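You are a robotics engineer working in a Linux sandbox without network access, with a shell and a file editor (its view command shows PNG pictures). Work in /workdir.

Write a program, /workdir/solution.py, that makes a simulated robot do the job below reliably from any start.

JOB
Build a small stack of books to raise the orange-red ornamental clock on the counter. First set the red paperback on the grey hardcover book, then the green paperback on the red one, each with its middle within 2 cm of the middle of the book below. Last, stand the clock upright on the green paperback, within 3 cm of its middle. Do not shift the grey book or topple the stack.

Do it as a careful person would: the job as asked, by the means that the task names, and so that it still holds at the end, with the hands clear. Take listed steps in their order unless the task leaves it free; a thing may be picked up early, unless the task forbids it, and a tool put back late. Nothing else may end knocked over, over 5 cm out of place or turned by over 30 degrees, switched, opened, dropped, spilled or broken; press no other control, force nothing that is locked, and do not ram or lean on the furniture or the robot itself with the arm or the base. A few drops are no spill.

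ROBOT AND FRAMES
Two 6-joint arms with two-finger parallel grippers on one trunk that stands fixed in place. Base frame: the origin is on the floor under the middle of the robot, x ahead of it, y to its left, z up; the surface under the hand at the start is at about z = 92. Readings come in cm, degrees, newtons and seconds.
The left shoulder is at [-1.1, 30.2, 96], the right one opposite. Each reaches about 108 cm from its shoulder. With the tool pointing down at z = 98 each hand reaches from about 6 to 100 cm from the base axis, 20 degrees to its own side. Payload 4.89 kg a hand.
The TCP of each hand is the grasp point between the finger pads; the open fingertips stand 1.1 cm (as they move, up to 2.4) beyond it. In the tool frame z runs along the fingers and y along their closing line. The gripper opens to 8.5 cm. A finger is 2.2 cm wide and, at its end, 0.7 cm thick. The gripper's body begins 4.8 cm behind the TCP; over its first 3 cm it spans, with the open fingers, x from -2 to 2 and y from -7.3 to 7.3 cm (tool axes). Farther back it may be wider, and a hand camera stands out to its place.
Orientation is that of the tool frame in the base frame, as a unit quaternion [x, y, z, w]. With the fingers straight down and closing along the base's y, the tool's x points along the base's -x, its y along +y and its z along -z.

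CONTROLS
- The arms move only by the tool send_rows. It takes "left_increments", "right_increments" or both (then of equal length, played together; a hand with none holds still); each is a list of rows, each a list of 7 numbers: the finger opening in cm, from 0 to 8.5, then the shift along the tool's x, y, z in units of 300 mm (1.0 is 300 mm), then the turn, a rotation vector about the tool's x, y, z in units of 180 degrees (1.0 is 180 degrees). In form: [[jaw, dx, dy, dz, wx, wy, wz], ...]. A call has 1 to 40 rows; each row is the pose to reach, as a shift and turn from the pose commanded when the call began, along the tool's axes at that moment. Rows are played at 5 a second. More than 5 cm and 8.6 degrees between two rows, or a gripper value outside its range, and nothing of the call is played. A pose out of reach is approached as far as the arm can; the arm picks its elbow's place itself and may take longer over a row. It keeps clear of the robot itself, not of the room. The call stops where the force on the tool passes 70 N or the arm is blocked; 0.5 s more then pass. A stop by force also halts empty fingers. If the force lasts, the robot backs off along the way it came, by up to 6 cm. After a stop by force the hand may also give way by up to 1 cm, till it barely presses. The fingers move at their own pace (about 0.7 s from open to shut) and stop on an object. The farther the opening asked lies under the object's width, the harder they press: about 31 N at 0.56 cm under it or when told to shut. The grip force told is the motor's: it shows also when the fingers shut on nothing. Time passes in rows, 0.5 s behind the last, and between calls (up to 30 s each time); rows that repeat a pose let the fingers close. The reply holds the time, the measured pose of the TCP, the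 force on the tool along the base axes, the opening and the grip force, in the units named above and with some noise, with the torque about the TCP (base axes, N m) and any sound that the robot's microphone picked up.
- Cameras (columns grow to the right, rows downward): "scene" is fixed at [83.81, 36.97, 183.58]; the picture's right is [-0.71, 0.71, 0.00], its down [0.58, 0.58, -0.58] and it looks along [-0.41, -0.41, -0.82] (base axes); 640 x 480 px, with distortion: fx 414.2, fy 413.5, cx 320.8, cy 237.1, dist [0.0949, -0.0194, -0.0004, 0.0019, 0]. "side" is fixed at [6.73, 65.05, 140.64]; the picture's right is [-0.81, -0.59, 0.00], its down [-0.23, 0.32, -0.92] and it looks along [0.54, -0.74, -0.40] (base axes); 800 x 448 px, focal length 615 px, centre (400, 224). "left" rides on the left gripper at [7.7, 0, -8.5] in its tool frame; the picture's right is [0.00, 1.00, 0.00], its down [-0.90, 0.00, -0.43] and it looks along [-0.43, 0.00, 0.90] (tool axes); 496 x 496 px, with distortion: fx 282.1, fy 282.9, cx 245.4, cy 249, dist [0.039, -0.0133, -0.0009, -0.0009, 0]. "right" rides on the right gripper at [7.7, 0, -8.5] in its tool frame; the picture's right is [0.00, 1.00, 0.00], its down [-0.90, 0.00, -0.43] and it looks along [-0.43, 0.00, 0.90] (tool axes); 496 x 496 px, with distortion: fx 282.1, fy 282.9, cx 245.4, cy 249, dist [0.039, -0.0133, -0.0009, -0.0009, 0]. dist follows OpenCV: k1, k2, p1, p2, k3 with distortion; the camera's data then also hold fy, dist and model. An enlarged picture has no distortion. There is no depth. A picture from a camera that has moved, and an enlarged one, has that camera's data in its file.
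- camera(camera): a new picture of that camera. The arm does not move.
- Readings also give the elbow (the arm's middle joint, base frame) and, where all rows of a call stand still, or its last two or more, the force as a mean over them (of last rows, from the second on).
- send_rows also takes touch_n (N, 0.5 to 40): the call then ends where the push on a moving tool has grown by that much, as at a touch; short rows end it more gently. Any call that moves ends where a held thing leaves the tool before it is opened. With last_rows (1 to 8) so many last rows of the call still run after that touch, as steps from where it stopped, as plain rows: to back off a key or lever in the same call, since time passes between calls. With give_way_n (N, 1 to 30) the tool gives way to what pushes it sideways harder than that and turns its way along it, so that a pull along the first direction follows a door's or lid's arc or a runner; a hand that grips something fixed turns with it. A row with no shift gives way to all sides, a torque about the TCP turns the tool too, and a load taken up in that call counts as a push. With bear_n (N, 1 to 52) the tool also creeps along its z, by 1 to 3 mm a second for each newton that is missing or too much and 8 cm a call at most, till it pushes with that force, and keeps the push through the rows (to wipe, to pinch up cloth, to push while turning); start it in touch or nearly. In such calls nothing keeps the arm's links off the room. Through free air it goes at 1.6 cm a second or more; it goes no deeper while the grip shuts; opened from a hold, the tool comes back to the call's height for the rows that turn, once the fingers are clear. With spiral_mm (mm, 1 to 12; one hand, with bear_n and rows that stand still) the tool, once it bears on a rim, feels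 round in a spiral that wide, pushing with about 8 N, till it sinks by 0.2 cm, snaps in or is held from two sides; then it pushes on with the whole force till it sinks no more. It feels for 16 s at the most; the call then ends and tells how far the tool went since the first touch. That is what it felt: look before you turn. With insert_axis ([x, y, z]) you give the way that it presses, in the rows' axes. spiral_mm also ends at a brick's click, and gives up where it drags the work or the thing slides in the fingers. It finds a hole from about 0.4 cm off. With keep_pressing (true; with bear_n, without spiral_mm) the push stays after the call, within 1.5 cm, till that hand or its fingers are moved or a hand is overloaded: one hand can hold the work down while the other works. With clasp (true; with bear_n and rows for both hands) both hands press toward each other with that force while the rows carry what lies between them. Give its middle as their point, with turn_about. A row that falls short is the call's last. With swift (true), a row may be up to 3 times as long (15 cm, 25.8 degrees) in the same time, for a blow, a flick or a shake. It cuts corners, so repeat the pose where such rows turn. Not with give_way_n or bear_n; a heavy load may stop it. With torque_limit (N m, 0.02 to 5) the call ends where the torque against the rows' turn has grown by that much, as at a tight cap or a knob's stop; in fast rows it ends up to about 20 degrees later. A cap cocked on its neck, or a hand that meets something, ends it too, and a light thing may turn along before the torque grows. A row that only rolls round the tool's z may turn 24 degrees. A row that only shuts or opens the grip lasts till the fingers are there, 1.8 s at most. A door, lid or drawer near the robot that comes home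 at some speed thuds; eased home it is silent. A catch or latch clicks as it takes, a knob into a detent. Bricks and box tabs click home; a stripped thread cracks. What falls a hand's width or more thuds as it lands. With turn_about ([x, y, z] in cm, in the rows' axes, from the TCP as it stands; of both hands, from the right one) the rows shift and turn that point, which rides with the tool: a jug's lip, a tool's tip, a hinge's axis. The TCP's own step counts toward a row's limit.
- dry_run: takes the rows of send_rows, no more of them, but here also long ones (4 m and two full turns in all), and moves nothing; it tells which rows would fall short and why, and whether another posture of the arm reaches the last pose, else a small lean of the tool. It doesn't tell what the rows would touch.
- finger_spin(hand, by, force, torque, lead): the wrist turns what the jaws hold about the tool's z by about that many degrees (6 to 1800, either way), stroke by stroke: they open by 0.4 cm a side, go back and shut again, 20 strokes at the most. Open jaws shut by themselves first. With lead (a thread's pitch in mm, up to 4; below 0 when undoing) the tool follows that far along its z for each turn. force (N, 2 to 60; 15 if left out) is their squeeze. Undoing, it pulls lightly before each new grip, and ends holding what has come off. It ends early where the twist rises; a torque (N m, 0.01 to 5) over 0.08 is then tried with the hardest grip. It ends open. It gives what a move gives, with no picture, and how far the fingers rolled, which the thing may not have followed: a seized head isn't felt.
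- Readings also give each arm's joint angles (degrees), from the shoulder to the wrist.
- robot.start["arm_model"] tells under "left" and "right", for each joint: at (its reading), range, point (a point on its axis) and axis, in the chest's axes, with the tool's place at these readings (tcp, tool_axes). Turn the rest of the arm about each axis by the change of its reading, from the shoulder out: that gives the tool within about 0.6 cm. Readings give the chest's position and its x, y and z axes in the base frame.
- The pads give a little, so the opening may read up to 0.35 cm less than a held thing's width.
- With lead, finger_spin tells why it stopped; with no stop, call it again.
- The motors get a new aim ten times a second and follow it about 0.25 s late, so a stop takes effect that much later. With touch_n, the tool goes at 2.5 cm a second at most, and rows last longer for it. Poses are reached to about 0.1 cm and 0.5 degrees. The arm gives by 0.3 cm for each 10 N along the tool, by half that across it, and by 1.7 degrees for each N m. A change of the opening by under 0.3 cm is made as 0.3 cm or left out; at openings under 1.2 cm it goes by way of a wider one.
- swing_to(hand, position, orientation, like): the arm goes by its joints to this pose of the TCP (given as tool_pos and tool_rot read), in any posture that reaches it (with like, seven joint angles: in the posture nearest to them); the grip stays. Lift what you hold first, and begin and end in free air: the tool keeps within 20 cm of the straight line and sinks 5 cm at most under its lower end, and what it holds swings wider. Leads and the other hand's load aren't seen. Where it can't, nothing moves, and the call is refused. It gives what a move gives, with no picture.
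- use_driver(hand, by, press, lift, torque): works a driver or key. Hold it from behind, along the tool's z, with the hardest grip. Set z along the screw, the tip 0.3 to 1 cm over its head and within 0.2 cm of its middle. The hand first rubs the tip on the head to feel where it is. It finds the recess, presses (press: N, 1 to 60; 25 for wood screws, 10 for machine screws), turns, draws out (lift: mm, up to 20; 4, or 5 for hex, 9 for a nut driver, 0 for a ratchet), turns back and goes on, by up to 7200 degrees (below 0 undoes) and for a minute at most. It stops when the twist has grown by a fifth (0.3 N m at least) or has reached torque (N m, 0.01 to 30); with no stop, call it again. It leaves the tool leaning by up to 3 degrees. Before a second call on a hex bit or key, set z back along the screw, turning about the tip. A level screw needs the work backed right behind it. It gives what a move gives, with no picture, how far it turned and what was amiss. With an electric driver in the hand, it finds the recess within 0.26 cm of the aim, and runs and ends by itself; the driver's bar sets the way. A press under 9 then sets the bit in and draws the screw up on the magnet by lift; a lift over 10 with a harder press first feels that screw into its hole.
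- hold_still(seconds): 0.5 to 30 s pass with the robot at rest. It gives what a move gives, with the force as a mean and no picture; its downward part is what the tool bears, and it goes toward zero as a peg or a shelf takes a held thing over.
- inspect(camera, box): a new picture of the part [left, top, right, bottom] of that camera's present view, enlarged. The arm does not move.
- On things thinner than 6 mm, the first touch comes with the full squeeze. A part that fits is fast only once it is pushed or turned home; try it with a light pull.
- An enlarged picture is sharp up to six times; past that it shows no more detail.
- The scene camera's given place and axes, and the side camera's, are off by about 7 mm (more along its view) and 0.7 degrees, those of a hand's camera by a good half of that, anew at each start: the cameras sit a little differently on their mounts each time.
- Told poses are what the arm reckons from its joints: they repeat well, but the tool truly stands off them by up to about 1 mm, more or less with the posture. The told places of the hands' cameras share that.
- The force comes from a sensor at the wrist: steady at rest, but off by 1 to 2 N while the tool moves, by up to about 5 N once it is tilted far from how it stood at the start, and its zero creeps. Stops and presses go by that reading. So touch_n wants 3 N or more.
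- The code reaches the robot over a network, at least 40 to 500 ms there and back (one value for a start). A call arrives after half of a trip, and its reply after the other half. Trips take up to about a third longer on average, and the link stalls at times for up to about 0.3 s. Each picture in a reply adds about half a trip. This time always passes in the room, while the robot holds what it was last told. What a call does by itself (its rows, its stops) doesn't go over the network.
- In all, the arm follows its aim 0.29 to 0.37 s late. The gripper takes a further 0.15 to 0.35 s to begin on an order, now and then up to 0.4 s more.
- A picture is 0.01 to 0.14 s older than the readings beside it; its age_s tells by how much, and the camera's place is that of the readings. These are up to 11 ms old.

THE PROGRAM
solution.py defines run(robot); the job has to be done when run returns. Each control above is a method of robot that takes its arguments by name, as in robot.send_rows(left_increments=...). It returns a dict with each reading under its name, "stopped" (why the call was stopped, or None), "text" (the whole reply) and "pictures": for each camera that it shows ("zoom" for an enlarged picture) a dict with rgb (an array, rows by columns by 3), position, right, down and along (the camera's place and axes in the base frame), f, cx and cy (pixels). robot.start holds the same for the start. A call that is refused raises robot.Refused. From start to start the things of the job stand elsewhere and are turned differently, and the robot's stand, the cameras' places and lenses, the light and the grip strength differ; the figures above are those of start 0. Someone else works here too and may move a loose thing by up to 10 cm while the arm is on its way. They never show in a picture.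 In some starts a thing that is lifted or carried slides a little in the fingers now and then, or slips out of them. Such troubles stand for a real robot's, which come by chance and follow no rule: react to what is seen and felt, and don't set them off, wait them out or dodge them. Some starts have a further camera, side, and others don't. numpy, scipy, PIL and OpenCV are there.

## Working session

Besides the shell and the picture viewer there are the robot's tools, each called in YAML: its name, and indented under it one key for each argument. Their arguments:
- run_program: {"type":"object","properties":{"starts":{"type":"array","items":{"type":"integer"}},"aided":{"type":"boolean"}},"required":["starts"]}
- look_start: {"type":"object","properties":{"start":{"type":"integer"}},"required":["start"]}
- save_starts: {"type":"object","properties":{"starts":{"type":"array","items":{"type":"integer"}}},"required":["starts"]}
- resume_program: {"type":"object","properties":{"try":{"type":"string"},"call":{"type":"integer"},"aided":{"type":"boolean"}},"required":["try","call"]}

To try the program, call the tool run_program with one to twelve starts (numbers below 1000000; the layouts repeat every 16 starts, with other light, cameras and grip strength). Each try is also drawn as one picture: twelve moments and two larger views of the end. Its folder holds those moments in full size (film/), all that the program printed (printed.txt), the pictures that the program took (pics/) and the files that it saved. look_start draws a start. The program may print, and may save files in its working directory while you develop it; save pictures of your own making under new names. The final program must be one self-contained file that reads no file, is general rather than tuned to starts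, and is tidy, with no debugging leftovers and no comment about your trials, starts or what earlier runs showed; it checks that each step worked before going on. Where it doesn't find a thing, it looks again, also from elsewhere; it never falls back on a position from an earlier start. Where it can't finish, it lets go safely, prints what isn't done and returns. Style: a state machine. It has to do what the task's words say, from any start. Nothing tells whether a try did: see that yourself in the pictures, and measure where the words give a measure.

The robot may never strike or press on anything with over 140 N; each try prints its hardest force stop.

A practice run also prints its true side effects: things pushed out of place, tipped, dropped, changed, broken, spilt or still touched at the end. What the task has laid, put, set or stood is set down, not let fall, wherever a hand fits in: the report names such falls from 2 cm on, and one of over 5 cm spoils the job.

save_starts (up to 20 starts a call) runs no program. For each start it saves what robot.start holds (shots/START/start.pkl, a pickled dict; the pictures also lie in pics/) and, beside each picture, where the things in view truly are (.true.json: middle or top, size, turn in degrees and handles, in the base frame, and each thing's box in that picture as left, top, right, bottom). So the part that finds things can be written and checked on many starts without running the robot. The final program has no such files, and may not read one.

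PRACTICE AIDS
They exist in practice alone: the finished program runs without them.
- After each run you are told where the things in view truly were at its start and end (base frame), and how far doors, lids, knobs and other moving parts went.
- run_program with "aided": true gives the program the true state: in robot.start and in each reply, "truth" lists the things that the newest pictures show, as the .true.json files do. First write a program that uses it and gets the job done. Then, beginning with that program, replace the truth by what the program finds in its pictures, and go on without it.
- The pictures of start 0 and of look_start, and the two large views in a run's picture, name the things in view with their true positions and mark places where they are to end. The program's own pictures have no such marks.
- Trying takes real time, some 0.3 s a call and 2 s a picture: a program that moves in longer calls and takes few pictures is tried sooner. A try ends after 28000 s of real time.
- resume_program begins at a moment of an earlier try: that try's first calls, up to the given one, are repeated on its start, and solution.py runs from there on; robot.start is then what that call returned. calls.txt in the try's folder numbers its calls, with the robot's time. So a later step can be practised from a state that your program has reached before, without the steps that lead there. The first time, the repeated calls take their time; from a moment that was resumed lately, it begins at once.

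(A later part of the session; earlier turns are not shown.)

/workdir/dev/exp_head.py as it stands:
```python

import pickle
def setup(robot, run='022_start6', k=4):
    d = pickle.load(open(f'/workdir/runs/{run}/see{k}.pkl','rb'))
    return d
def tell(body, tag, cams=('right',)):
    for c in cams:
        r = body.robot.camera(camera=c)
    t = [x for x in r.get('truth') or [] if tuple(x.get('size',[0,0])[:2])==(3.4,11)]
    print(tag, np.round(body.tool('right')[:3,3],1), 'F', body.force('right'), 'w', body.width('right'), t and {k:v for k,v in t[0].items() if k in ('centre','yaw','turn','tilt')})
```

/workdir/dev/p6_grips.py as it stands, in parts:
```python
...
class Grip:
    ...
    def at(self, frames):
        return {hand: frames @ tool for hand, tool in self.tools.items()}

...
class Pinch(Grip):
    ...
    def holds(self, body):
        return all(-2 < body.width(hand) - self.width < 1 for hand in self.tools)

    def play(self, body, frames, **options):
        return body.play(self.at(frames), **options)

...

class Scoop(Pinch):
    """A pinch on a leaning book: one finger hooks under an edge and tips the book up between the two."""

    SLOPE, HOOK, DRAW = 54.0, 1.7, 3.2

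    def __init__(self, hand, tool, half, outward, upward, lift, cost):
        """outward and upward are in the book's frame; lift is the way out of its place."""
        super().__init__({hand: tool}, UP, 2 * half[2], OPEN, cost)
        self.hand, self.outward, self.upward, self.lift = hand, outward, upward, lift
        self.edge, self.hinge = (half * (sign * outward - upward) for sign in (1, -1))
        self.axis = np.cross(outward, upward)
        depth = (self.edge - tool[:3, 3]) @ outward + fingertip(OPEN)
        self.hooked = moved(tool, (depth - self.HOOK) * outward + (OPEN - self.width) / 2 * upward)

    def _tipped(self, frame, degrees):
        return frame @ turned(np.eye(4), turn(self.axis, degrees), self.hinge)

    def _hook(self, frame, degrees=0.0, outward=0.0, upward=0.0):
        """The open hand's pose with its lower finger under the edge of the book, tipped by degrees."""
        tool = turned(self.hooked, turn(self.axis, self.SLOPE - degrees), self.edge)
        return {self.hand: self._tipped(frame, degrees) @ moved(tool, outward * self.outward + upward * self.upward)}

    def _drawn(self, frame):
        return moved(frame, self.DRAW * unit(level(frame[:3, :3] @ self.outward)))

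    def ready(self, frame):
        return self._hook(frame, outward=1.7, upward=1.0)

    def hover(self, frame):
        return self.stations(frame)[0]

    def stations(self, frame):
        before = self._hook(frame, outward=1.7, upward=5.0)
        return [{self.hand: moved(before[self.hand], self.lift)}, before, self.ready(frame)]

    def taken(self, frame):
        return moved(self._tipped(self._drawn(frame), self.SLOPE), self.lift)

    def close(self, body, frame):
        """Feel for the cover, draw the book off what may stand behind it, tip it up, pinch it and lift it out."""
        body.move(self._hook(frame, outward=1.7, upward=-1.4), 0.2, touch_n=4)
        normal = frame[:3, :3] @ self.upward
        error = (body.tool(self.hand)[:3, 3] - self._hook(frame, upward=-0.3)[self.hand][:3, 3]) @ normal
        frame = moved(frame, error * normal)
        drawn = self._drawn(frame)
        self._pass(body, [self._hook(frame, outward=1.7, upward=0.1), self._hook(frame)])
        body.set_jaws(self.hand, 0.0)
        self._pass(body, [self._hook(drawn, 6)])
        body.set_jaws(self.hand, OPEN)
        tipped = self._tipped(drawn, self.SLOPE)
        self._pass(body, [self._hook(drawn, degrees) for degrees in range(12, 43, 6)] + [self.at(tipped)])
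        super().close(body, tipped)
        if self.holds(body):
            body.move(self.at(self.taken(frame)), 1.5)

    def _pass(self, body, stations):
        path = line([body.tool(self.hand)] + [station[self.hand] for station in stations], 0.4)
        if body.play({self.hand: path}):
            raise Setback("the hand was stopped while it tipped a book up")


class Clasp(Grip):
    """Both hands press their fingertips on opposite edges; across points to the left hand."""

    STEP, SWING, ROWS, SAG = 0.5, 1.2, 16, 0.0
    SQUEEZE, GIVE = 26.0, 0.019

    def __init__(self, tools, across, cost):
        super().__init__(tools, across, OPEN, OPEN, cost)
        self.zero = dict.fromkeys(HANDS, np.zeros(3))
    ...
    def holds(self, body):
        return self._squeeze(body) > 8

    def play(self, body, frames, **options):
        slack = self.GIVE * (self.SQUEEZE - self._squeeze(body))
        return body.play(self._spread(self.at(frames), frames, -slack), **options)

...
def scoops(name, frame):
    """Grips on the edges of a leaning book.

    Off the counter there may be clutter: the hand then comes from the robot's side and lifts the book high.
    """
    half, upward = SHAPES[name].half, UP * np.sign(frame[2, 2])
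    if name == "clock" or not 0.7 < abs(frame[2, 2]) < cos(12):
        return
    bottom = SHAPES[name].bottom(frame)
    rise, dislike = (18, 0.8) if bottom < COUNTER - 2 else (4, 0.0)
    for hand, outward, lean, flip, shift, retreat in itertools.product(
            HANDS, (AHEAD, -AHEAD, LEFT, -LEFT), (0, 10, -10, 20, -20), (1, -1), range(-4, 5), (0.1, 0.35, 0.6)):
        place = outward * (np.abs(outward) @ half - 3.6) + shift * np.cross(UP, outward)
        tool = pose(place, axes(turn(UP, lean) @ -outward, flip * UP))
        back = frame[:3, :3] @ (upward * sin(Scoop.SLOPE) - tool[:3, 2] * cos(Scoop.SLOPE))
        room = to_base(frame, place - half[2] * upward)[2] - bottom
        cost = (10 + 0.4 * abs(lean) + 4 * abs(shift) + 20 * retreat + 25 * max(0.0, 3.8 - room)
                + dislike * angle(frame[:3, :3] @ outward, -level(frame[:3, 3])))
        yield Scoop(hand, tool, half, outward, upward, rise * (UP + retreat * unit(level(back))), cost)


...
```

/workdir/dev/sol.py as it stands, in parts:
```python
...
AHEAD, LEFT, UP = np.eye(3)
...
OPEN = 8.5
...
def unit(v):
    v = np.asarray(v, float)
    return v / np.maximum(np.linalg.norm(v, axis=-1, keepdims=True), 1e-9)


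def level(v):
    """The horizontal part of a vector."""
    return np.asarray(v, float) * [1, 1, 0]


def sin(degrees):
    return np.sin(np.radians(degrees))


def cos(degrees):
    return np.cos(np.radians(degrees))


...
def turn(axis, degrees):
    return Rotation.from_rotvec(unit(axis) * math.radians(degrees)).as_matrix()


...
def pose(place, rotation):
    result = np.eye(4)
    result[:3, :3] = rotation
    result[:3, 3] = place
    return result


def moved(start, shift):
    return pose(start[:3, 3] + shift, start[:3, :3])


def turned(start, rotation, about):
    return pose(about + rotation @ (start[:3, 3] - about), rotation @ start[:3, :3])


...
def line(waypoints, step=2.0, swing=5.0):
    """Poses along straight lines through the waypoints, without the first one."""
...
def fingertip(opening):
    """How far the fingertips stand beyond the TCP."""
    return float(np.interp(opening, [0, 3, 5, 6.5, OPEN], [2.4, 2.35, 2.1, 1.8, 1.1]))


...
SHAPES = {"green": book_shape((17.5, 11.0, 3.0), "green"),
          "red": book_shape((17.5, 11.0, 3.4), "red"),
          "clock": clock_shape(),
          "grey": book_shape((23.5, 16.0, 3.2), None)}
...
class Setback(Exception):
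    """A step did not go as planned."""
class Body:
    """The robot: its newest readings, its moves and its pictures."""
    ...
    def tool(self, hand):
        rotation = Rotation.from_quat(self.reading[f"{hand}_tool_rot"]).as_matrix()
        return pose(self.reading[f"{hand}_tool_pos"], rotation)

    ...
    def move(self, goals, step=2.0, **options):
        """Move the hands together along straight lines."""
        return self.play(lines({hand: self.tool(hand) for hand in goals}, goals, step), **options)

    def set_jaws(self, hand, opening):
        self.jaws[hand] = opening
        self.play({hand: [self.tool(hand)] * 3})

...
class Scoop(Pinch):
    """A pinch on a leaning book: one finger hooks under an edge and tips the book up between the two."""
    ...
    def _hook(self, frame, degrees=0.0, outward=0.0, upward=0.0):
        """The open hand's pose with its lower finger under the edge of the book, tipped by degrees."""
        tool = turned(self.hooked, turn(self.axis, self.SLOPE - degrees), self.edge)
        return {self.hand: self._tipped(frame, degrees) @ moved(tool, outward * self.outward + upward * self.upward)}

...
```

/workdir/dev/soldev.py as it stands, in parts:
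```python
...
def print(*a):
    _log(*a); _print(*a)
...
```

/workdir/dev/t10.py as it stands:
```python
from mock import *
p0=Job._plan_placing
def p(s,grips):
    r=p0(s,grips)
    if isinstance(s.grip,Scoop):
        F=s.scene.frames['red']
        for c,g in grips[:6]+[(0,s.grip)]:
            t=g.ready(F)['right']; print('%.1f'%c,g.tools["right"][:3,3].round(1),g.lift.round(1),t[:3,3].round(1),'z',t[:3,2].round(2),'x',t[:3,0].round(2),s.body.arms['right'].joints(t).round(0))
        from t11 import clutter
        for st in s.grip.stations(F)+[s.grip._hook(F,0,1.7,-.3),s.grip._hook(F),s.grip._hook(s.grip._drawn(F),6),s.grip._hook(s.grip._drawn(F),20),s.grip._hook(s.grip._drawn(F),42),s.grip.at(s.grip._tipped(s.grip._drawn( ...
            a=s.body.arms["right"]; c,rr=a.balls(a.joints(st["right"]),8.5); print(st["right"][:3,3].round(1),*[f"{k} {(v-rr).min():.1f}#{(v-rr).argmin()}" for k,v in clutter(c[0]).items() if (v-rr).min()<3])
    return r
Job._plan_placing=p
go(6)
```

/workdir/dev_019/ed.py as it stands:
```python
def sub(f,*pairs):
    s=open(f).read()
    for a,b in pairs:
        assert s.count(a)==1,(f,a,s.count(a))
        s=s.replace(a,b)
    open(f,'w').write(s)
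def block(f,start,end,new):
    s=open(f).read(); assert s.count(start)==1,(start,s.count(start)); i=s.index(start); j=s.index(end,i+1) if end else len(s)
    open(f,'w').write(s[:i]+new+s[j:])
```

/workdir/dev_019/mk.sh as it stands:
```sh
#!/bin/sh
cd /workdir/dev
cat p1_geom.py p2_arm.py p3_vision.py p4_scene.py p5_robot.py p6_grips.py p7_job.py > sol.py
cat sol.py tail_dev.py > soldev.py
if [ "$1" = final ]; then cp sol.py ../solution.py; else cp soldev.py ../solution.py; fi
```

View /tmp/m.png

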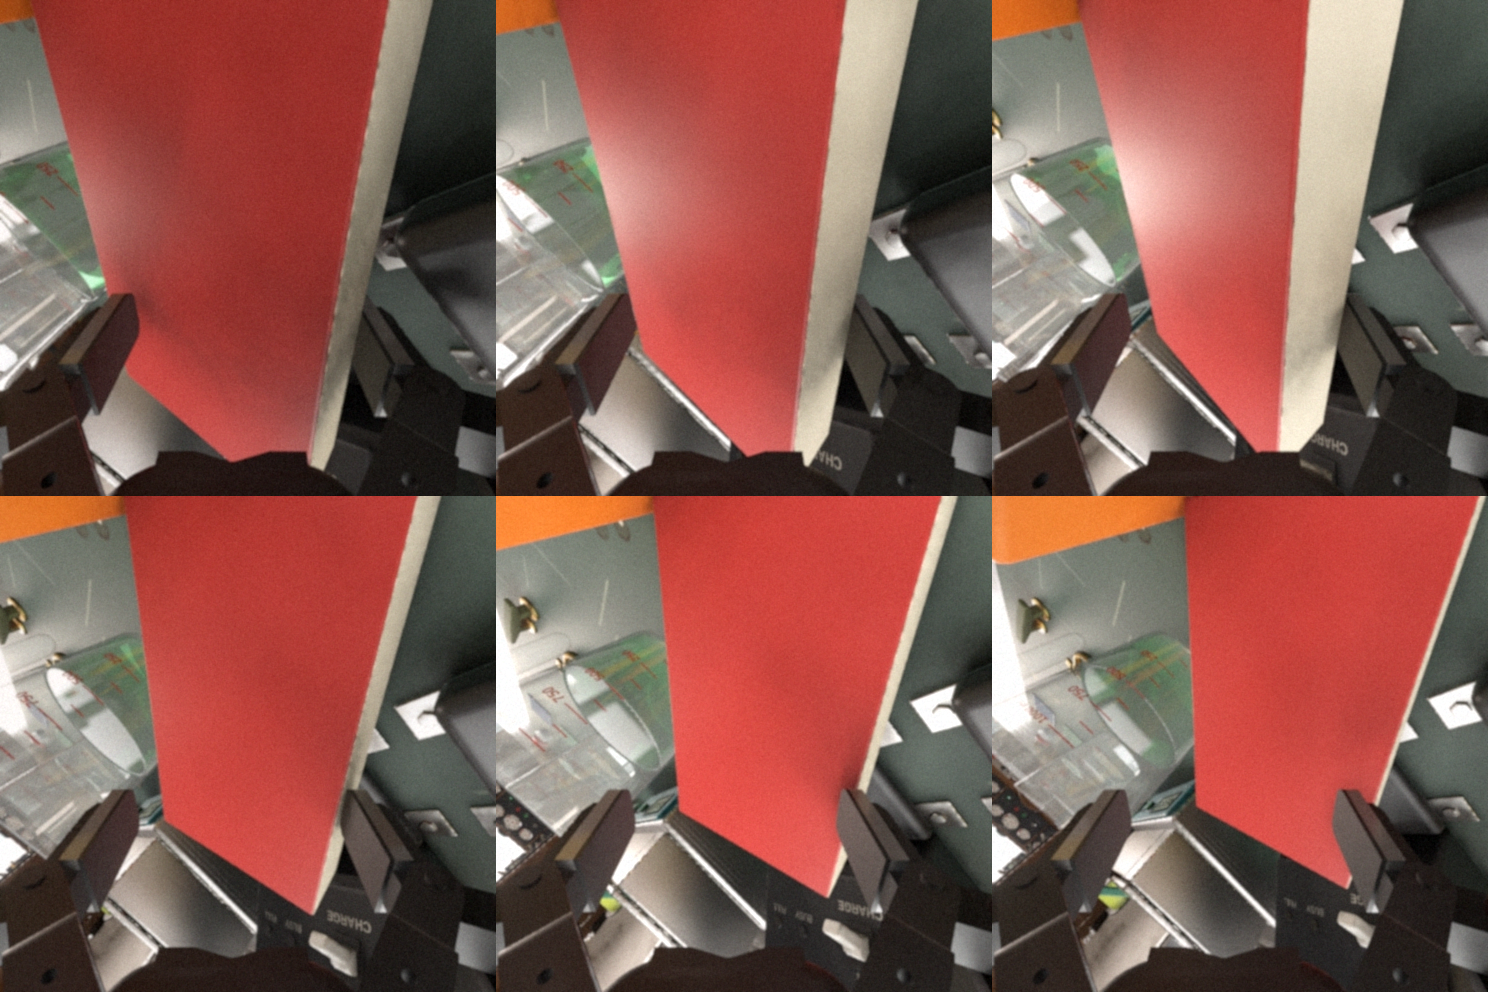

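```bash
cd /workdir/dev; cat > exp1.py <<'EOF'
def run(robot):
    body = Body(robot); half = SHAPES['red'].half
    g = Scoop('right', pose([-3,1.9,0], np.array([[1,0,0],[0,0,-1],[0,1,0.]])), half, LEFT, -UP, 18*UP, 0)
    F = body.tool('right') @ np.linalg.inv(g._hook(np.eye(4))['right'])
    def wedge(a, h, w=None):
        r = g.SLOPE - a
        w = w or min(OPEN, (3.4 + h*sin(r))/cos(r))
        t = g._hook(F, a)['right']
        ydir = t[:3,1] * np.sign(t[2,1])
        return {'right': moved(t, (w-OPEN)/2*ydir + (h - g.HOOK - fingertip(w) + fingertip(OPEN))*t[:3,2])}, w
    body.move(g._hook(F, 8, outward=-0.5), 0.3); tell(body, 'tip8')
    body.set_jaws('right',0); tell(body,'closed')
    for a in (16, 24, 32, 42, 54):
        p, w = wedge(a, 2.2); print('want', w)
        body.move(p, 0.3); tell(body, a)
    body.move({'right': moved(body.tool('right'), 6*UP)}, 0.5); tell(body,'up')
EOF
cat sol.py exp_head.py exp1.py > ../solution.py
```

```text
(no output)
```

resume_program:
  try: "022_start6"
  call: 21
  aided: true

```text
start 6: the program ran to its end; ended at 84 s after 16 calls; force stops 0; side effects: book g2 is still touched; picture: runs/024_start6/film.png
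truly, at the start (base frame, cm): paperback middle [62.2, -104.3, 86.4], turned 142.0 degrees; book middle [48.7, -4.0, 93.6], turned -180.0 degrees; paperback middle [58.7, 18.0, 93.5], turned 178.0 degrees; ceramic clock middle [74.6, -40.8, 101.3], turned -108.0 degrees
truly, at the end (base frame, cm): paperback middle [58.1, -105.5, 96.0], turned -143.0 degrees; book middle [48.7, -4.0, 93.6], turned -180.0 degrees; paperback middle [58.7, 18.0, 93.5], turned 178.0 degrees; ceramic clock middle [74.6, -40.8, 101.3], turned -108.0 degrees; charging dock switch middle [75.7, -109.5, 90.2], turned to -25.0 degrees (shut -25.0, open 25.0); orange handheld radio middle [47.2, -102.5, 92.0], turned -97.0 degrees; jug of green brass cleaning solution middle [53.5, -119.0, 89.2], turned -160.0 degrees; tester button middle [77.3, -95.0, 90.4], slid to -0.0 (shut 0.0, open 0.3); yellow handheld radio middle [41.1, -108.0, 92.0], turned -90.0 degrees; tester plus contact arm middle [70.0, -80.6, 95.4], turned to 100.0 degrees (shut 0.0, open 100.0); rubber pump impeller middle [53.0, -86.0, 83.1], turned 0.0 degrees; orange flashlight cell middle [43.0, -93.0, 84.9], turned 0.0 degrees; green flashlight cell middle [37.0, -93.0, 84.9], turned 0.0 degrees; yellow fuse middle [44.0, -82.0, 82.5], turned 90.0 degrees; tarnished brass hose barb middle [52.0, -132.0, 83.9], turned 96.0 degrees; blue fuse middle [39.5, -82.0, 82.5], turned 90.0 degrees
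truly, parts that move: charging dock switch turns from -25 (shut) to 25 (open) degrees: -25 at the start, -25 to -25 on the way, -25 at the end; tester plus contact arm turns from 0 (shut) to 100 (open) degrees: 100 at the start, 100 to 100 on the way, 100 at the end; ultrasonic cleaner lid turns from 0 (shut) to 100 (open) degrees: -0 at the start, -0 to -0 on the way, -0 at the end; ultrasonic start button slides from 0 (shut) to 3 (open) mm: -0 at the start, -0 to -0 on the way, -0 at the end; tester button slides from 0 (shut) to 3 (open) mm: -0 at the start, -0 to -0 on the way, -0 at the end
tip8 [  64.1 -104.5   89. ] F [ 0.6  0.5 -0.6] w 8.53 {'centre': [61.5, -104.9, 86.9], 'yaw': 179.0, 'tilt': 105}
closed [  64.  -104.5   89.5] F [-0.2  0.4  7.8] w 5.26 {'centre': [60.3, -106.1, 87.0], 'yaw': -164.0, 'tilt': 101}
want 6.033490309561547
16 [  64.5 -103.4   90. ] F [-3.9 -2.8  8.1] w 4.93 {'centre': [60.6, -105.2, 87.2], 'yaw': -161.0, 'tilt': 101}
want 5.196152422706631
24 [  64.3 -103.    91. ] F [-3.1  0.6  3.5] w 4.43 {'centre': [60.3, -104.8, 87.5], 'yaw': -152.0, 'tilt': 99}
want 4.555875821941128
32 [  63.8 -103.1   92.3] F [-0.8 -0.4  2.2] w 3.82 {'centre': [59.8, -104.6, 87.8], 'yaw': -143.0, 'tilt': 95}
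want 3.943582458215148
42 [  62.8 -103.5   93.6] F [-0.5  0.3 -2.7] w 3.46 {'centre': [59.2, -104.7, 88.3], 'yaw': -143.0, 'tilt': 95}
want 3.4
54 [  61.5 -104.3   95.4] F [-0.6  0.3 -2.4] w 3.46 {'centre': [58.1, -105.5, 90.0], 'yaw': -143.0, 'tilt': 96}
up [  61.6 -104.2  101.3] F [-0.8  0.6 -2.6] w 3.46 {'centre': [58.1, -105.5, 96.0], 'yaw': -143.0, 'tilt': 96}
```

```bash
cd /workdir/dev; cat > exp1.py <<'EOF'
def run(robot):
    body = Body(robot); half = SHAPES['red'].half
    g = Scoop('right', pose([-3,1.9,0], np.array([[1,0,0],[0,0,-1],[0,1,0.]])), half, LEFT, -UP, 18*UP, 0)
    F = body.tool('right') @ np.linalg.inv(g._hook(np.eye(4))['right'])
    out = unit(level(F[:3,:3] @ g.outward))
    def wedge(a, h, draw):
        r = g.SLOPE - a
        w = min(OPEN, (3.4 + h*sin(r))/cos(r))
        t = g._hook(moved(F, draw*out), a)['right']
        ydir = t[:3,1] * np.sign(t[2,1])
        return {'right': moved(t, (w-OPEN)/2*ydir + (h - g.HOOK - fingertip(w) + fingertip(OPEN))*t[:3,2])}, w
    for a, draw in ((4,-0.3), (8,0), (14,0.5), (20,1.0), (27,1.5), (34,2), (42,2.5), (54,3)):
        p, w = wedge(a, 2.2, draw); print('want', w)
        body.jaws['right'] = w - 0.6
        body.move(p, 0.3); tell(body, a)
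    t = body.tool('right')
    body.move({'right': moved(t, 3*t[:3,2])}, 0.25, touch_n=5); tell(body,'touch')
    body.set_jaws('right', 4.6); tell(body,'open')
    t = body.tool('right')
    body.move({'right': moved(t, 3*t[:3,2])}, 0.25, touch_n=8); tell(body,'deep')
    body.set_jaws('right', 0); tell(body,'closed')
    body.move({'right': moved(body.tool('right'), 10*UP)}, 0.5); tell(body,'up')
EOF
cat sol.py exp_head.py exp1.py > ../solution.py
```

```text
(no output)
```

resume_program:
  try: "022_start6"
  call: 21
  aided: true

```text
start 6: the program ran to its end; ended at 96 s after 26 calls; force stops 0; side effects: none; picture: runs/025_start6/film.png
truly, at the start (base frame, cm): paperback middle [62.2, -104.3, 86.4], turned 142.0 degrees; book middle [48.7, -4.0, 93.6], turned -180.0 degrees; paperback middle [58.7, 18.0, 93.5], turned 178.0 degrees; ceramic clock middle [74.6, -40.8, 101.3], turned -108.0 degrees
truly, at the end (base frame, cm): paperback middle [60.3, -105.9, 86.4], turned 135.0 degrees; book middle [48.7, -4.0, 93.6], turned -180.0 degrees; paperback middle [58.7, 18.0, 93.5], turned 178.0 degrees; ceramic clock middle [74.6, -40.8, 101.3], turned -108.0 degrees; charging dock switch middle [75.7, -109.5, 90.2], turned to -25.0 degrees (shut -25.0, open 25.0); orange handheld radio middle [48.5, -102.6, 92.0], turned -100.0 degrees; jug of green brass cleaning solution middle [53.5, -119.0, 89.2], turned -160.0 degrees; tester button middle [77.3, -95.0, 90.4], slid to -0.0 (shut 0.0, open 0.3); yellow handheld radio middle [41.1, -108.0, 92.0], turned -90.0 degrees; tester plus contact arm middle [70.0, -80.6, 95.4], turned to 100.0 degrees (shut 0.0, open 100.0); rubber pump impeller middle [53.0, -86.0, 83.1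], turned 0.0 degrees; orange flashlight cell middle [43.0, -93.0, 84.9], turned 0.0 degrees; green flashlight cell middle [37.0, -93.0, 84.9], turned 0.0 degrees; tarnished brass hose barb middle [52.0, -132.0, 83.9], turned 96.0 degrees; yellow fuse middle [44.0, -82.0, 82.5], turned 90.0 degrees; ultrasonic cleaner lid middle [74.5, -139.0, 97.0], turned to -0.0 degrees (shut 0.0, open 100.0)
truly, parts that move: charging dock switch turns from -25 (shut) to 25 (open) degrees: -25 at the start, -25 to -25 on the way, -25 at the end; tester plus contact arm turns from 0 (shut) to 100 (open) degrees: 100 at the start, 100 to 100 on the way, 100 at the end; ultrasonic cleaner lid turns from 0 (shut) to 100 (open) degrees: -0 at the start, -0 to -0 on the way, -0 at the end; ultrasonic start button slides from 0 (shut) to 3 (open) mm: -0 at the start, -0 to -0 on the way, -0 at the end; tester button slides from 0 (shut) to 3 (open) mm: -0 at the start, -0 to -0 on the way, -0 at the end
want 7.911318915032663
4 [  64.6 -104.4   87.9] F [ 0.2  0.3 -0.6] w 7.31 {'centre': [61.4, -105.0, 86.5], 'yaw': 148.0, 'tilt': 108}
want 7.172658925066723
8 [  64.8 -103.8   88.7] F [-0.3  0.8 -0.7] w 6.59 {'centre': [61.2, -105.1, 86.6], 'yaw': 156.0, 'tilt': 107}
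want 6.2844039723197636
14 [  65.  -102.9   89.7] F [-0.7  0.3 -0.1] w 5.72 {'centre': [61.0, -105.2, 86.4], 'yaw': 139.0, 'tilt': 108}
want 5.585059761966617
20 [  65.1 -102.3   90.6] F [-0.9  0.1  0.2] w 5.0 {'centre': [61.0, -105.2, 86.4], 'yaw': 139.0, 'tilt': 108}
want 4.93686519684457
27 [  65.  -101.9   91.7] F [-0.6  0.7  0. ] w 4.32 {'centre': [61.0, -105.2, 86.4], 'yaw': 139.0, 'tilt': 108}
want 4.418938941803746
34 [  64.8 -101.6   92.8] F [-0.6  0.5  0.2] w 3.82 {'centre': [61.0, -105.2, 86.4], 'yaw': 139.0, 'tilt': 108}
want 3.943582458215148
42 [  64.4 -101.5   93.8] F [-0.7  0.5  0.2] w 3.31 {'centre': [61.0, -105.2, 86.4], 'yaw': 139.0, 'tilt': 108}
want 3.4
54 [  63.4 -102.    95.2] F [-0.6  0.3  0.7] w 2.81 {'centre': [61.0, -105.2, 86.4], 'yaw': 139.0, 'tilt': 108}
touch [  62.9 -103.9   92.9] F [-0.6  0.9  1. ] w 2.81 {'centre': [61.0, -105.2, 86.4], 'yaw': 139.0, 'tilt': 108}
open [  62.9 -103.9   92.9] F [-0.7  1.1  1.2] w 4.61 {'centre': [61.0, -105.2, 86.4], 'yaw': 139.0, 'tilt': 108}
deep [  62.6 -105.1   91.5] F [-1.7  0.6  2.3] w 4.68 {'centre': [60.3, -105.9, 86.4], 'yaw': 135.0, 'tilt': 108}
closed [  62.6 -105.1   91.4] F [-0.6  0.9  0.7] w 0.0 {'centre': [60.3, -105.9, 86.4], 'yaw': 135.0, 'tilt': 108}
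up [  62.6 -105.   101.3] F [-0.6  0.4  0.2] w 0.0 {'centre': [60.3, -105.9, 86.4], 'yaw': 135.0, 'tilt': 108}
```

```bash
cd /workdir/dev; cat > exp1.py <<'EOF'
def run(robot):
    body = Body(robot); half = SHAPES['red'].half
    g = Scoop('right', pose([-3,1.9,0], np.array([[1,0,0],[0,0,-1],[0,1,0.]])), half, LEFT, -UP, 18*UP, 0)
    F = body.tool('right') @ np.linalg.inv(g._hook(np.eye(4))['right'])
    out = unit(level(F[:3,:3] @ g.outward))
    def wedge(a, h, draw):
        r = g.SLOPE - a
        w = min(OPEN, (3.4 + h*sin(r))/cos(r))
        t = g._hook(moved(F, draw*out), a)['right']
        ydir = t[:3,1] * np.sign(t[2,1])
        return {'right': moved(t, (w-OPEN)/2*ydir + (h - g.HOOK - fingertip(w) + fingertip(OPEN))*t[:3,2])}, w
    body.move(g._hook(F, 2, outward=-0.5), 0.3); tell(body, 'tip')
    body.set_jaws('right',0); tell(body,'closed')
    for a, draw in ((14,0), (22,0.5), (32,1), (42,1)):
        p, w = wedge(a, 2.2, draw); print('want', w)
        body.move(p, 0.3); tell(body, a)
    t = body.tool('right')
    body.move({'right': moved(t, 3*t[:3,2])}, 0.25, touch_n=5); tell(body,'touch')
    body.set_jaws('right', 4.2); tell(body,'open')
    t = body.tool('right')
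    body.move({'right': moved(t, 3*t[:3,2])}, 0.25, touch_n=8); tell(body,'deep')
    body.set_jaws('right', 0); tell(body,'closed')
    body.move({'right': moved(body.tool('right'), 10*UP)}, 0.5); tell(body,'up')
EOF
cat sol.py exp_head.py exp1.py > ../solution.py
```

```text
(no output)
```

resume_program:
  try: "022_start6"
  call: 21
  aided: true

```text
start 6: the program ran to its end; ended at 93 s after 22 calls; force stops 0; side effects: book g2 is still touched; picture: runs/026_start6/film.png
truly, at the start (base frame, cm): paperback middle [62.2, -104.3, 86.4], turned 142.0 degrees; book middle [48.7, -4.0, 93.6], turned -180.0 degrees; paperback middle [58.7, 18.0, 93.5], turned 178.0 degrees; ceramic clock middle [74.6, -40.8, 101.3], turned -108.0 degrees
truly, at the end (base frame, cm): paperback middle [59.4, -104.1, 97.5], turned -142.0 degrees; book middle [48.7, -4.0, 93.6], turned -180.0 degrees; paperback middle [58.7, 18.0, 93.5], turned 178.0 degrees; ceramic clock middle [74.6, -40.8, 101.3], turned -108.0 degrees; charging dock switch middle [75.7, -109.5, 90.2], turned to -25.0 degrees (shut -25.0, open 25.0); orange handheld radio middle [48.3, -102.5, 92.0], turned -96.0 degrees; jug of green brass cleaning solution middle [53.5, -119.0, 89.2], turned -160.0 degrees; tester button middle [77.3, -95.0, 90.4], slid to -0.0 (shut 0.0, open 0.3); yellow handheld radio middle [41.1, -108.0, 92.0], turned -90.0 degrees; tester plus contact arm middle [70.0, -80.6, 95.4], turned to 100.0 degrees (shut 0.0, open 100.0); rubber pump impeller middle [53.0, -86.0, 83.1], turned 0.0 degrees; orange flashlight cell middle [43.0, -93.0, 84.9], turned 0.0 degrees; green flashlight cell middle [37.0, -93.0, 84.9], turned 0.0 degrees; yellow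 fuse middle [44.0, -82.0, 82.5], turned 90.0 degrees; ultrasonic cleaner lid middle [74.5, -139.0, 97.0], turned to -0.0 degrees (shut 0.0, open 100.0); tarnished brass shackle middle [44.5, -131.9, 82.7], turned 88.0 degrees
truly, parts that move: charging dock switch turns from -25 (shut) to 25 (open) degrees: -25 at the start, -25 to -25 on the way, -25 at the end; tester plus contact arm turns from 0 (shut) to 100 (open) degrees: 100 at the start, 100 to 100 on the way, 100 at the end; ultrasonic cleaner lid turns from 0 (shut) to 100 (open) degrees: -0 at the start, -0 to -0 on the way, -0 at the end; ultrasonic start button slides from 0 (shut) to 3 (open) mm: -0 at the start, -0 to -0 on the way, -0 at the end; tester button slides from 0 (shut) to 3 (open) mm: -0 at the start, -0 to -0 on the way, -0 at the end
tip [  64.4 -104.6   87.9] F [ 0.4  0.9 -1.1] w 8.53 {'centre': [61.7, -104.6, 86.5], 'yaw': 148.0, 'tilt': 108}
closed [  64.4 -104.5   88.7] F [-0.1  2.4 12. ] w 5.9 {'centre': [60.8, -105.8, 86.7], 'yaw': 176.0, 'tilt': 104}
want 6.2844039723197636
14 [  64.6 -103.6   89.4] F [-2.2 -2.3  7. ] w 5.4 {'centre': [60.7, -105.3, 87.0], 'yaw': -171.0, 'tilt': 103}
want 5.383919145631649
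22 [  64.6 -102.6   90.8] F [-2.4 -1.9  2.7] w 4.61 {'centre': [60.6, -104.4, 87.5], 'yaw': -155.0, 'tilt': 101}
want 4.555875821941128
32 [  64.4 -102.3   92.3] F [-0.3 -0.4  3. ] w 3.96 {'centre': [60.3, -104.0, 88.0], 'yaw': -147.0, 'tilt': 99}
want 3.943582458215148
42 [  63.4 -102.7   93.7] F [-0.3  0.3 -1.5] w 3.56 {'centre': [59.6, -104.2, 88.5], 'yaw': -144.0, 'tilt': 98}
touch [  63.2 -103.6   92.7] F [0.  0.7 2.2] w 3.38 {'centre': [59.4, -104.1, 87.5], 'yaw': -141.0, 'tilt': 90}
open [  63.2 -103.5   92.6] F [-0.6  1.1  0.5] w 4.28 {'centre': [59.5, -103.9, 87.4], 'yaw': -141.0, 'tilt': 90}
deep [  62.7 -105.3   90.3] F [-0.7  1.3  0.7] w 4.28 {'centre': [59.5, -103.9, 87.4], 'yaw': -142.0, 'tilt': 90}
closed [  62.7 -105.4   90.4] F [-2.1 -0.4  2.5] w 3.38 {'centre': [59.3, -104.0, 87.5], 'yaw': -142.0, 'tilt': 90}
up [  62.7 -105.4  100.4] F [-0.4  0.7 -2.8] w 3.38 {'centre': [59.4, -104.1, 97.5], 'yaw': -142.0, 'tilt': 90}
```

```bash
cd /workdir/dev; cat ed.py; python3 - <<'EOF'
from ed import *
block('p6_grips.py', 'class Scoop(Pinch):', 'class Clasp(Grip):', '''class Scoop(Pinch):
    """A pinch on a leaning book: one finger hooks under an edge and tips the book up between the two."""

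    SLOPE, HOOK, DEPTH = 54.0, 1.9, 2.2

    def __init__(self, hand, tool, half, outward, upward, lift, cost):
        """outward and upward are in the book's frame; lift is the way out of its place."""
        self.hand, self.tool, self.width = hand, tool, 2 * half[2]
        super().__init__({hand: tool}, UP, self.width, self._span(0), cost)
        self.outward, self.upward, self.lift = outward, upward, lift
        self.edge, self.hinge, self.axis = half * (outward - upward), -half * outward, np.cross(outward, upward)

    def _span(self, degrees):
        """The opening at which the fingers wedge the edge of the book, tipped by degrees."""
        return (self.width + self.HOOK * sin(self.SLOPE - degrees)) / cos(self.SLOPE - degrees)

    def _tipped(self, frame, degrees):
        return frame @ turned(np.eye(4), turn(self.axis, degrees), self.hinge)

    def _hook(self, frame, degrees=0.0, outward=0.0, upward=0.0):
        """The hand's pose with its lower finger under the edge of the book, tipped by degrees."""
        span = self._span(degrees)
        tool = moved(self.tool, (self.DEPTH + fingertip(span) - self.HOOK) * self.outward
                     + (span - self.width) / 2 * self.upward)
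        tool = turned(tool, turn(self.axis, self.SLOPE - degrees), self.edge)
        return {self.hand: self._tipped(frame, degrees) @ moved(tool, outward * self.outward + upward * self.upward)}

    def ready(self, frame):
        return self._hook(frame, outward=1.8, upward=1.2)

    def hover(self, frame):
        return self.stations(frame)[0]

    def stations(self, frame):
        before = self._hook(frame, outward=1.8, upward=5.0)
        return [{self.hand: moved(before[self.hand], self.lift)}, before, self.ready(frame)]

    def taken(self, frame):
        return moved(self._tipped(frame, self.SLOPE), self.lift)

    def close(self, body, frame):
        """Feel for the cover, wedge the edge, tip the book up, take it deeper where it stands and lift it out."""
        body.move(self._hook(frame, outward=1.8, upward=-1.2), 0.2, touch_n=4)
        normal = frame[:3, :3] @ self.upward
        error = (body.tool(self.hand)[:3, 3] - self._hook(frame, upward=-0.1)[self.hand][:3, 3]) @ normal
        frame = moved(frame, error * normal)
        self._pass(body, [self._hook(frame, 0, *shift) for shift in ((1.8, 0.25), (0.1, 0.15), (-0.6, 0.5))])
        body.set_jaws(self.hand, 0.0)
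        self._pass(body, [self._hook(frame, degrees) for degrees in range(14, 43, 7)])
        if self.holds(body):
            for touch, opening in ((5, self.width + 0.8), (8, 0.0)):
                body.move({self.hand: body.tool(self.hand) @ pose(3.5 * UP, np.eye(3))}, 0.25, touch_n=touch)
                body.set_jaws(self.hand, opening)
        if self.holds(body):
            self._pass(body, [{self.hand: moved(body.tool(self.hand), 4 * UP)}, self.at(self.taken(frame))], 1.2)

    def _pass(self, body, stations, step=0.4):
        path = line([body.tool(self.hand)] + [station[self.hand] for station in stations], step)
        if body.play({self.hand: path}):
            raise Setback("the hand was stopped while it tipped a book up")


''')
sub('p6_grips.py', ("place = outward * (np.abs(outward) @ half - 3.6) + shift", "place = outward * (np.abs(outward) @ half - Scoop.DEPTH) + shift"))
EOF
./mk.sh; sed -i 's/s.grip._hook(s.grip._drawn(F),6),s.grip._hook(s.grip._drawn(F),20),s.grip._hook(s.grip._drawn(F),42),s.grip.at(s.grip._tipped(s.grip._drawn(F),54))/s.grip._hook(F,14),s.grip._hook(F,28),s.grip._hook(F,42),s.grip.at(s.grip._tipped(F,54))/' t10.py; python3 t10.py 2>&1 | tail -25; cat mock.py
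```

```text
def sub(f,*pairs):
    s=open(f).read()
    for a,b in pairs:
        assert s.count(a)==1,(f,a,s.count(a))
        s=s.replace(a,b)
    open(f,'w').write(s)
def block(f,start,end,new):
    s=open(f).read(); assert s.count(start)==1,(start,s.count(start)); i=s.index(start); j=s.index(end,i+1) if end else len(s)
    open(f,'w').write(s[:i]+new+s[j:])
81.0 [-3.   3.3  0. ] [ 0.4  1.7 18. ] [  66.2 -103.1   88.7] z [-0.15 -0.63 -0.76] x [-0.75  0.58 -0.33] [[-45.  53.  65. 142. 123.  -8.]]
84.5 [-2.   3.3  0. ] [ 0.4  1.7 18. ] [  65.5 -102.5   88.3] z [-0.15 -0.63 -0.76] x [-0.75  0.58 -0.33] [[-46.  52.  68. 144. 123.  -9.]]
85.0 [-4.   3.3  0. ] [ 0.4  1.7 18. ] [  67.  -103.6   89. ] z [-0.15 -0.63 -0.76] x [-0.75  0.58 -0.33] [[-45.  54.  63. 140. 123.  -8.]]
85.0 [-3.   3.3  0. ] [ 0.7  1.7 18. ] [  66.2 -103.1   88.7] z [-0.28 -0.51 -0.81] x [-0.71  0.68 -0.19] [[-45.  56.  55. 122. 124.  -2.]]
85.3 [-3.   3.3  0. ] [ 0.2  1.8 18. ] [  66.2 -103.1   88.7] z [-0.02 -0.72 -0.7 ] x [-0.76  0.46 -0.45] [[-46.  52.  73. 161. 121. -15.]]
86.0 [-3.   3.3  0. ] [ 1.5  6.1 18. ] [  66.2 -103.1   88.7] z [-0.15 -0.63 -0.76] x [-0.75  0.58 -0.33] [[-45.  53.  65. 142. 123.  -8.]]
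0.0 [-3.   3.3  0. ] [ 0.4  1.7 18. ] [  66.2 -103.1   88.7] z [-0.15 -0.63 -0.76] x [-0.75  0.58 -0.33] [[-45.  53.  65. 142. 123.  -8.]]
[  65.7 -100.5  110.2]
[  65.2 -102.3   92.2]
[  66.2 -103.1   88.7] tray 1.4#9 tester 2.9#14 bench 2.9#9
[  66.5 -103.4   87.2] tray 0.9#10 tester 2.1#14 arm 2.2#28 bench 1.5#9
[  65.4 -104.7   87.5] tray 1.3#14 cradle 1.9#6 bench 1.8#9 radio 2.4#31
[  65.7 -103.    90. ] tray 2.3#9
[  65.1 -102.4   92.3]
[  64.  -102.6   94.5]
[  62.4 -104.9   94.1]
  plan 4.0s red grey Scoop ['right'] cost 79.04801500414669 (0, -1) [-0.62 -0.79 -0.  ] land [ 0.   -0.82 -0.57]
  plan 0.5s green red Clasp ['left', 'right'] cost 4.009137594713567 (0, 1) [-0.02 -0.5  -0.87] [ 0.01  0.34 -0.94] land [ 0.   -0.5  -0.87] [-0.    0.34 -0.94]
  plan 0.4s clock green Pinch ['right'] cost 0.0 (47, 1) [ 0.  0. -1.] land [ 0.  0. -1.]
done: the red paperback is on the grey hardcover, 0.0 cm from its middle
done: the green paperback is on the red paperback, 0.0 cm from its middle
done: the clock is on the green paperback, 0.0 cm from its middle
6 rows 714 calls 55 7.7s
import sys,time,numpy as np,math
import sol
from sol import *
from data import shot
class Mock:
    class Refused(Exception): pass
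    def __init__(s,d):
        s.start=d; s.r={k:v for k,v in d.items() if k!='pictures'}; s.arms={h:Arm(h,d) for h in HANDS}; s.rows=0; s.calls=0; s.job=None
    def T(s,h): return pose(s.r[h+'_tool_pos'],Rotation.from_quat(s.r[h+'_tool_rot']).as_matrix())
    def send_rows(s,touch_n=None,bear_n=None,**k):
        s.r=dict(s.r); s.r['stopped']=None; s.calls+=1
        for key,rows in k.items():
            h=key.split('_')[0]; T0=s.T(h); prev=np.eye(4); assert 1<=len(rows)<=40
            if touch_n==4: rows=rows[:len(rows)//2]; s.r['stopped']='touch'
            for r in rows:
                D=pose(np.array(r[1:4])*30,Rotation.from_rotvec(np.array(r[4:])*math.pi).as_matrix()); d,a=apart(prev,D); prev=D
                assert d<5 and a<8.6,(d,a)
                q=s.arms[h].joints(T0@D)[0]
                if np.isnan(q).any(): print('   !! out of comfort',h,(T0@D)[:3,3].round(1))
                else: s.r[h+'_joint angles']=list(np.insert(q,2,0))
            T=T0@D; s.r[h+'_tool_pos']=list(T[:3,3]); s.r[h+'_tool_rot']=list(Rotation.from_matrix(T[:3,:3]).as_quat())
            s.r[h+'_grip_width']=rows[-1][0] or s.job.grip.width
        s.rows+=len(rows)
        return s.r
def truth_frames(th):
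    F={}
    for n,t in th.items():
        R=turn(UP,t['yaw'])
        if n=='red': R=R@axes(AHEAD,-LEFT)
        if n=='clock': R=R@axes(LEFT,AHEAD)
        if R[2,0]<-0.5: R=R@turn(UP,180)
        F[n]=pose(t['centre'],R)
    if 'red' in th and th['red']['centre'][2]<90: F['red']=pose(th['red']['centre'],turn(UP,142)@turn(LEFT,19)@turn(AHEAD,180))
    return F
Body.look=lambda s:[]
Body.views=lambda s,p:[]
Scene.update=lambda s,v,held=None:None
Scene.check_held=lambda s,n,f,a,v:s.put(n,f)
Clasp._squeeze=lambda s,b:26
def go(s,edit=None,verbose=True):
    d,th=shot(s); m=Mock(d); j=Job(m); m.job=j; j.scene.frames=truth_frames(th)
    if edit: edit(j.scene.frames)
    p0=j._plan_carry
    def plan():
        t=time.time(); ok=p0()
        if not ok: print("  no carry plan",j.name); return ok
        print(f'  plan {time.time()-t:.1f}s',j.name,j.below,type(j.grip).__name__,list(j.grip.tools),'cost',j.grip.cost,j.way_up[1:],*(np.round(t[:3,2],2) for t in j.grip.at(j.scene.frames[j.name]).values()),'land',*(np.round(t[:3,2],2) for t in j.grip.at(j._placing().landing).values()))
        return ok
    j._plan_carry=plan
    t=time.time(); j.run(); print(s,'rows',m.rows,'calls',m.calls,f'{time.time()-t:.1f}s',flush=True)
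if __name__=='__main__':
    for s in sys.argv[1:]: go(int(s))
```

run_program:
  starts: [6,22]
  aided: true

```text
start 6: the program ran to its end; ended at 283 s after 133 calls; force stops 0; side effects: none; picture: runs/027_start6/film.png
truly, at the start (base frame, cm): paperback middle [62.2, -104.3, 86.4], turned 142.0 degrees; book middle [48.7, -4.0, 93.6], turned -180.0 degrees; paperback middle [58.7, 18.0, 93.5], turned 178.0 degrees; ceramic clock middle [74.6, -40.8, 101.3], turned -108.0 degrees
truly, at the end (base frame, cm): paperback middle [49.1, -3.6, 96.9], turned 83.0 degrees; book middle [48.7, -4.0, 93.6], turned -135.0 degrees; paperback middle [49.0, -4.1, 100.1], turned 81.0 degrees; ceramic clock middle [48.8, -4.1, 110.9], turned -133.0 degrees; wash temperature dial middle [25.6, -22.1, 81.9], turned to -60.0 degrees (shut -60.0, open 60.0)
truly, parts that move: tester plus contact arm turns from 0 (shut) to 100 (open) degrees: 100 at the start, 100 to 100 on the way, 100 at the end; tester button slides from 0 (shut) to 3 (open) mm: -0 at the start, -0 to -0 on the way, -0 at the end; charging dock switch turns from -25 (shut) to 25 (open) degrees: -25 at the start, -25 to -25 on the way, -25 at the end; ultrasonic cleaner lid turns from 0 (shut) to 100 (open) degrees: -0 at the start, -0 to -0 on the way, -0 at the end; detergent drawer slides from 0 (shut) to 150 (open) mm: 0 at the start, 0 to 0 on the way, 0 at the end; wash temperature dial turns from -60 (shut) to 60 (open) degrees: -60 at the start, -60 to -60 on the way, -60 at the end; wash program dial turns from 0 (shut) to 260 (open) degrees: 0 at the start, 0 to 0 on the way, 0 at the end; washer start button slides from 0 (shut) to 3 (open) mm: -0 at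 the start, -0 to -0 on the way, -0 at the end
done: the red paperback is on the grey hardcover, 0.9 cm from its middle
done: the green paperback is on the red paperback, 0.2 cm from its middle
done: the clock is on the green paperback, 0.6 cm from its middle

start 22: the program ran to its end; ended at 722 s after 272 calls; force stops 0; side effects: book g2 was dropped, not set down; picture: runs/027_start22/film.png
truly, at the start (base frame, cm): paperback middle [62.2, -104.3, 86.4], turned 142.0 degrees; book middle [48.7, -4.0, 93.6], turned -180.0 degrees; paperback middle [58.7, 18.0, 93.5], turned 178.0 degrees; ceramic clock middle [74.6, -40.8, 101.3], turned -108.0 degrees; detergent drawer middle [31.6, 7.6, 78.8], slid to 0.0 (shut 0.0, open 15.0); wash temperature dial middle [25.6, -22.1, 81.9], turned to -60.0 degrees (shut -60.0, open 60.0)
truly, at the end (base frame, cm): paperback middle [59.0, -106.8, 84.3], turned -180.0 degrees; book middle [48.7, -4.0, 93.6], turned -180.0 degrees; paperback middle [58.7, 18.0, 93.5], turned 178.0 degrees; ceramic clock middle [74.6, -40.8, 101.3], turned -108.0 degrees; orange handheld radio middle [47.1, -102.7, 92.0], turned -109.0 degrees; yellow handheld radio middle [41.1, -108.0, 92.0], turned -90.0 degrees; jug of green brass cleaning solution middle [52.1, -122.0, 89.2], turned -172.0 degrees; orange flashlight cell middle [43.0, -93.0, 84.9], turned 0.0 degrees; green flashlight cell middle [37.0, -93.0, 84.9], turned 0.0 degrees; charging dock switch middle [75.7, -109.5, 90.2], turned to -25.0 degrees (shut -25.0, open 25.0); rubber pump impeller middle [53.0, -86.0, 83.1], turned 0.0 degrees; tester plus contact arm middle [70.0, -80.6, 95.4], turned to 100.0 degrees (shut 0.0, open 100.0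); tester button middle [77.3, -95.0, 90.4], slid to -0.0 (shut 0.0, open 0.3); yellow fuse middle [44.0, -82.0, 82.5], turned 90.0 degrees; tarnished brass hose barb middle [52.0, -132.0, 83.9], turned 96.0 degrees; blue fuse middle [39.5, -82.0, 82.5], turned 90.0 degrees
truly, parts that move: detergent drawer slides from 0 (shut) to 150 (open) mm: 0 at the start, 0 to 0 on the way, 0 at the end; wash temperature dial turns from -60 (shut) to 60 (open) degrees: -60 at the start, -60 to -60 on the way, -60 at the end; tester plus contact arm turns from 0 (shut) to 100 (open) degrees: 100 at the start, 100 to 100 on the way, 100 at the end; tester button slides from 0 (shut) to 3 (open) mm: -0 at the start, -0 to -0 on the way, -0 at the end; charging dock switch turns from -25 (shut) to 25 (open) degrees: -25 at the start, -25 to -25 on the way, -25 at the end; ultrasonic cleaner lid turns from 0 (shut) to 100 (open) degrees: -0 at the start, -0 to -0 on the way, -0 at the end; ultrasonic start button slides from 0 (shut) to 3 (open) mm: -0 at the start, -0 to -0 on the way, -0 at the end
GRASP: the hand was stopped while it tipped a book up
GRASP: the hand was stopped while it tipped a book up
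GRASP: the grip missed the red paperback
CHOOSE: no grip on the red paperback is in reach and clear
CHOOSE: no grip on the red paperback is in reach and clear
CHOOSE: no grip on the red paperback is in reach and clear
CHOOSE: no grip on the red paperback is in reach and clear
CHOOSE: no grip on the red paperback is in reach and clear
CHOOSE: no grip on the red paperback is in reach and clear
CHOOSE: no grip on the red paperback is in reach and clear
CHOOSE: no grip on the red paperback is in reach and clear
CHOOSE: no grip on the red paperback is in reach and clear
not done: the red paperback is not on the middle of the grey hardcover
not done: the green paperback is not on the middle of the red paperback
not done: the clock is not on the middle of the green paperback
```

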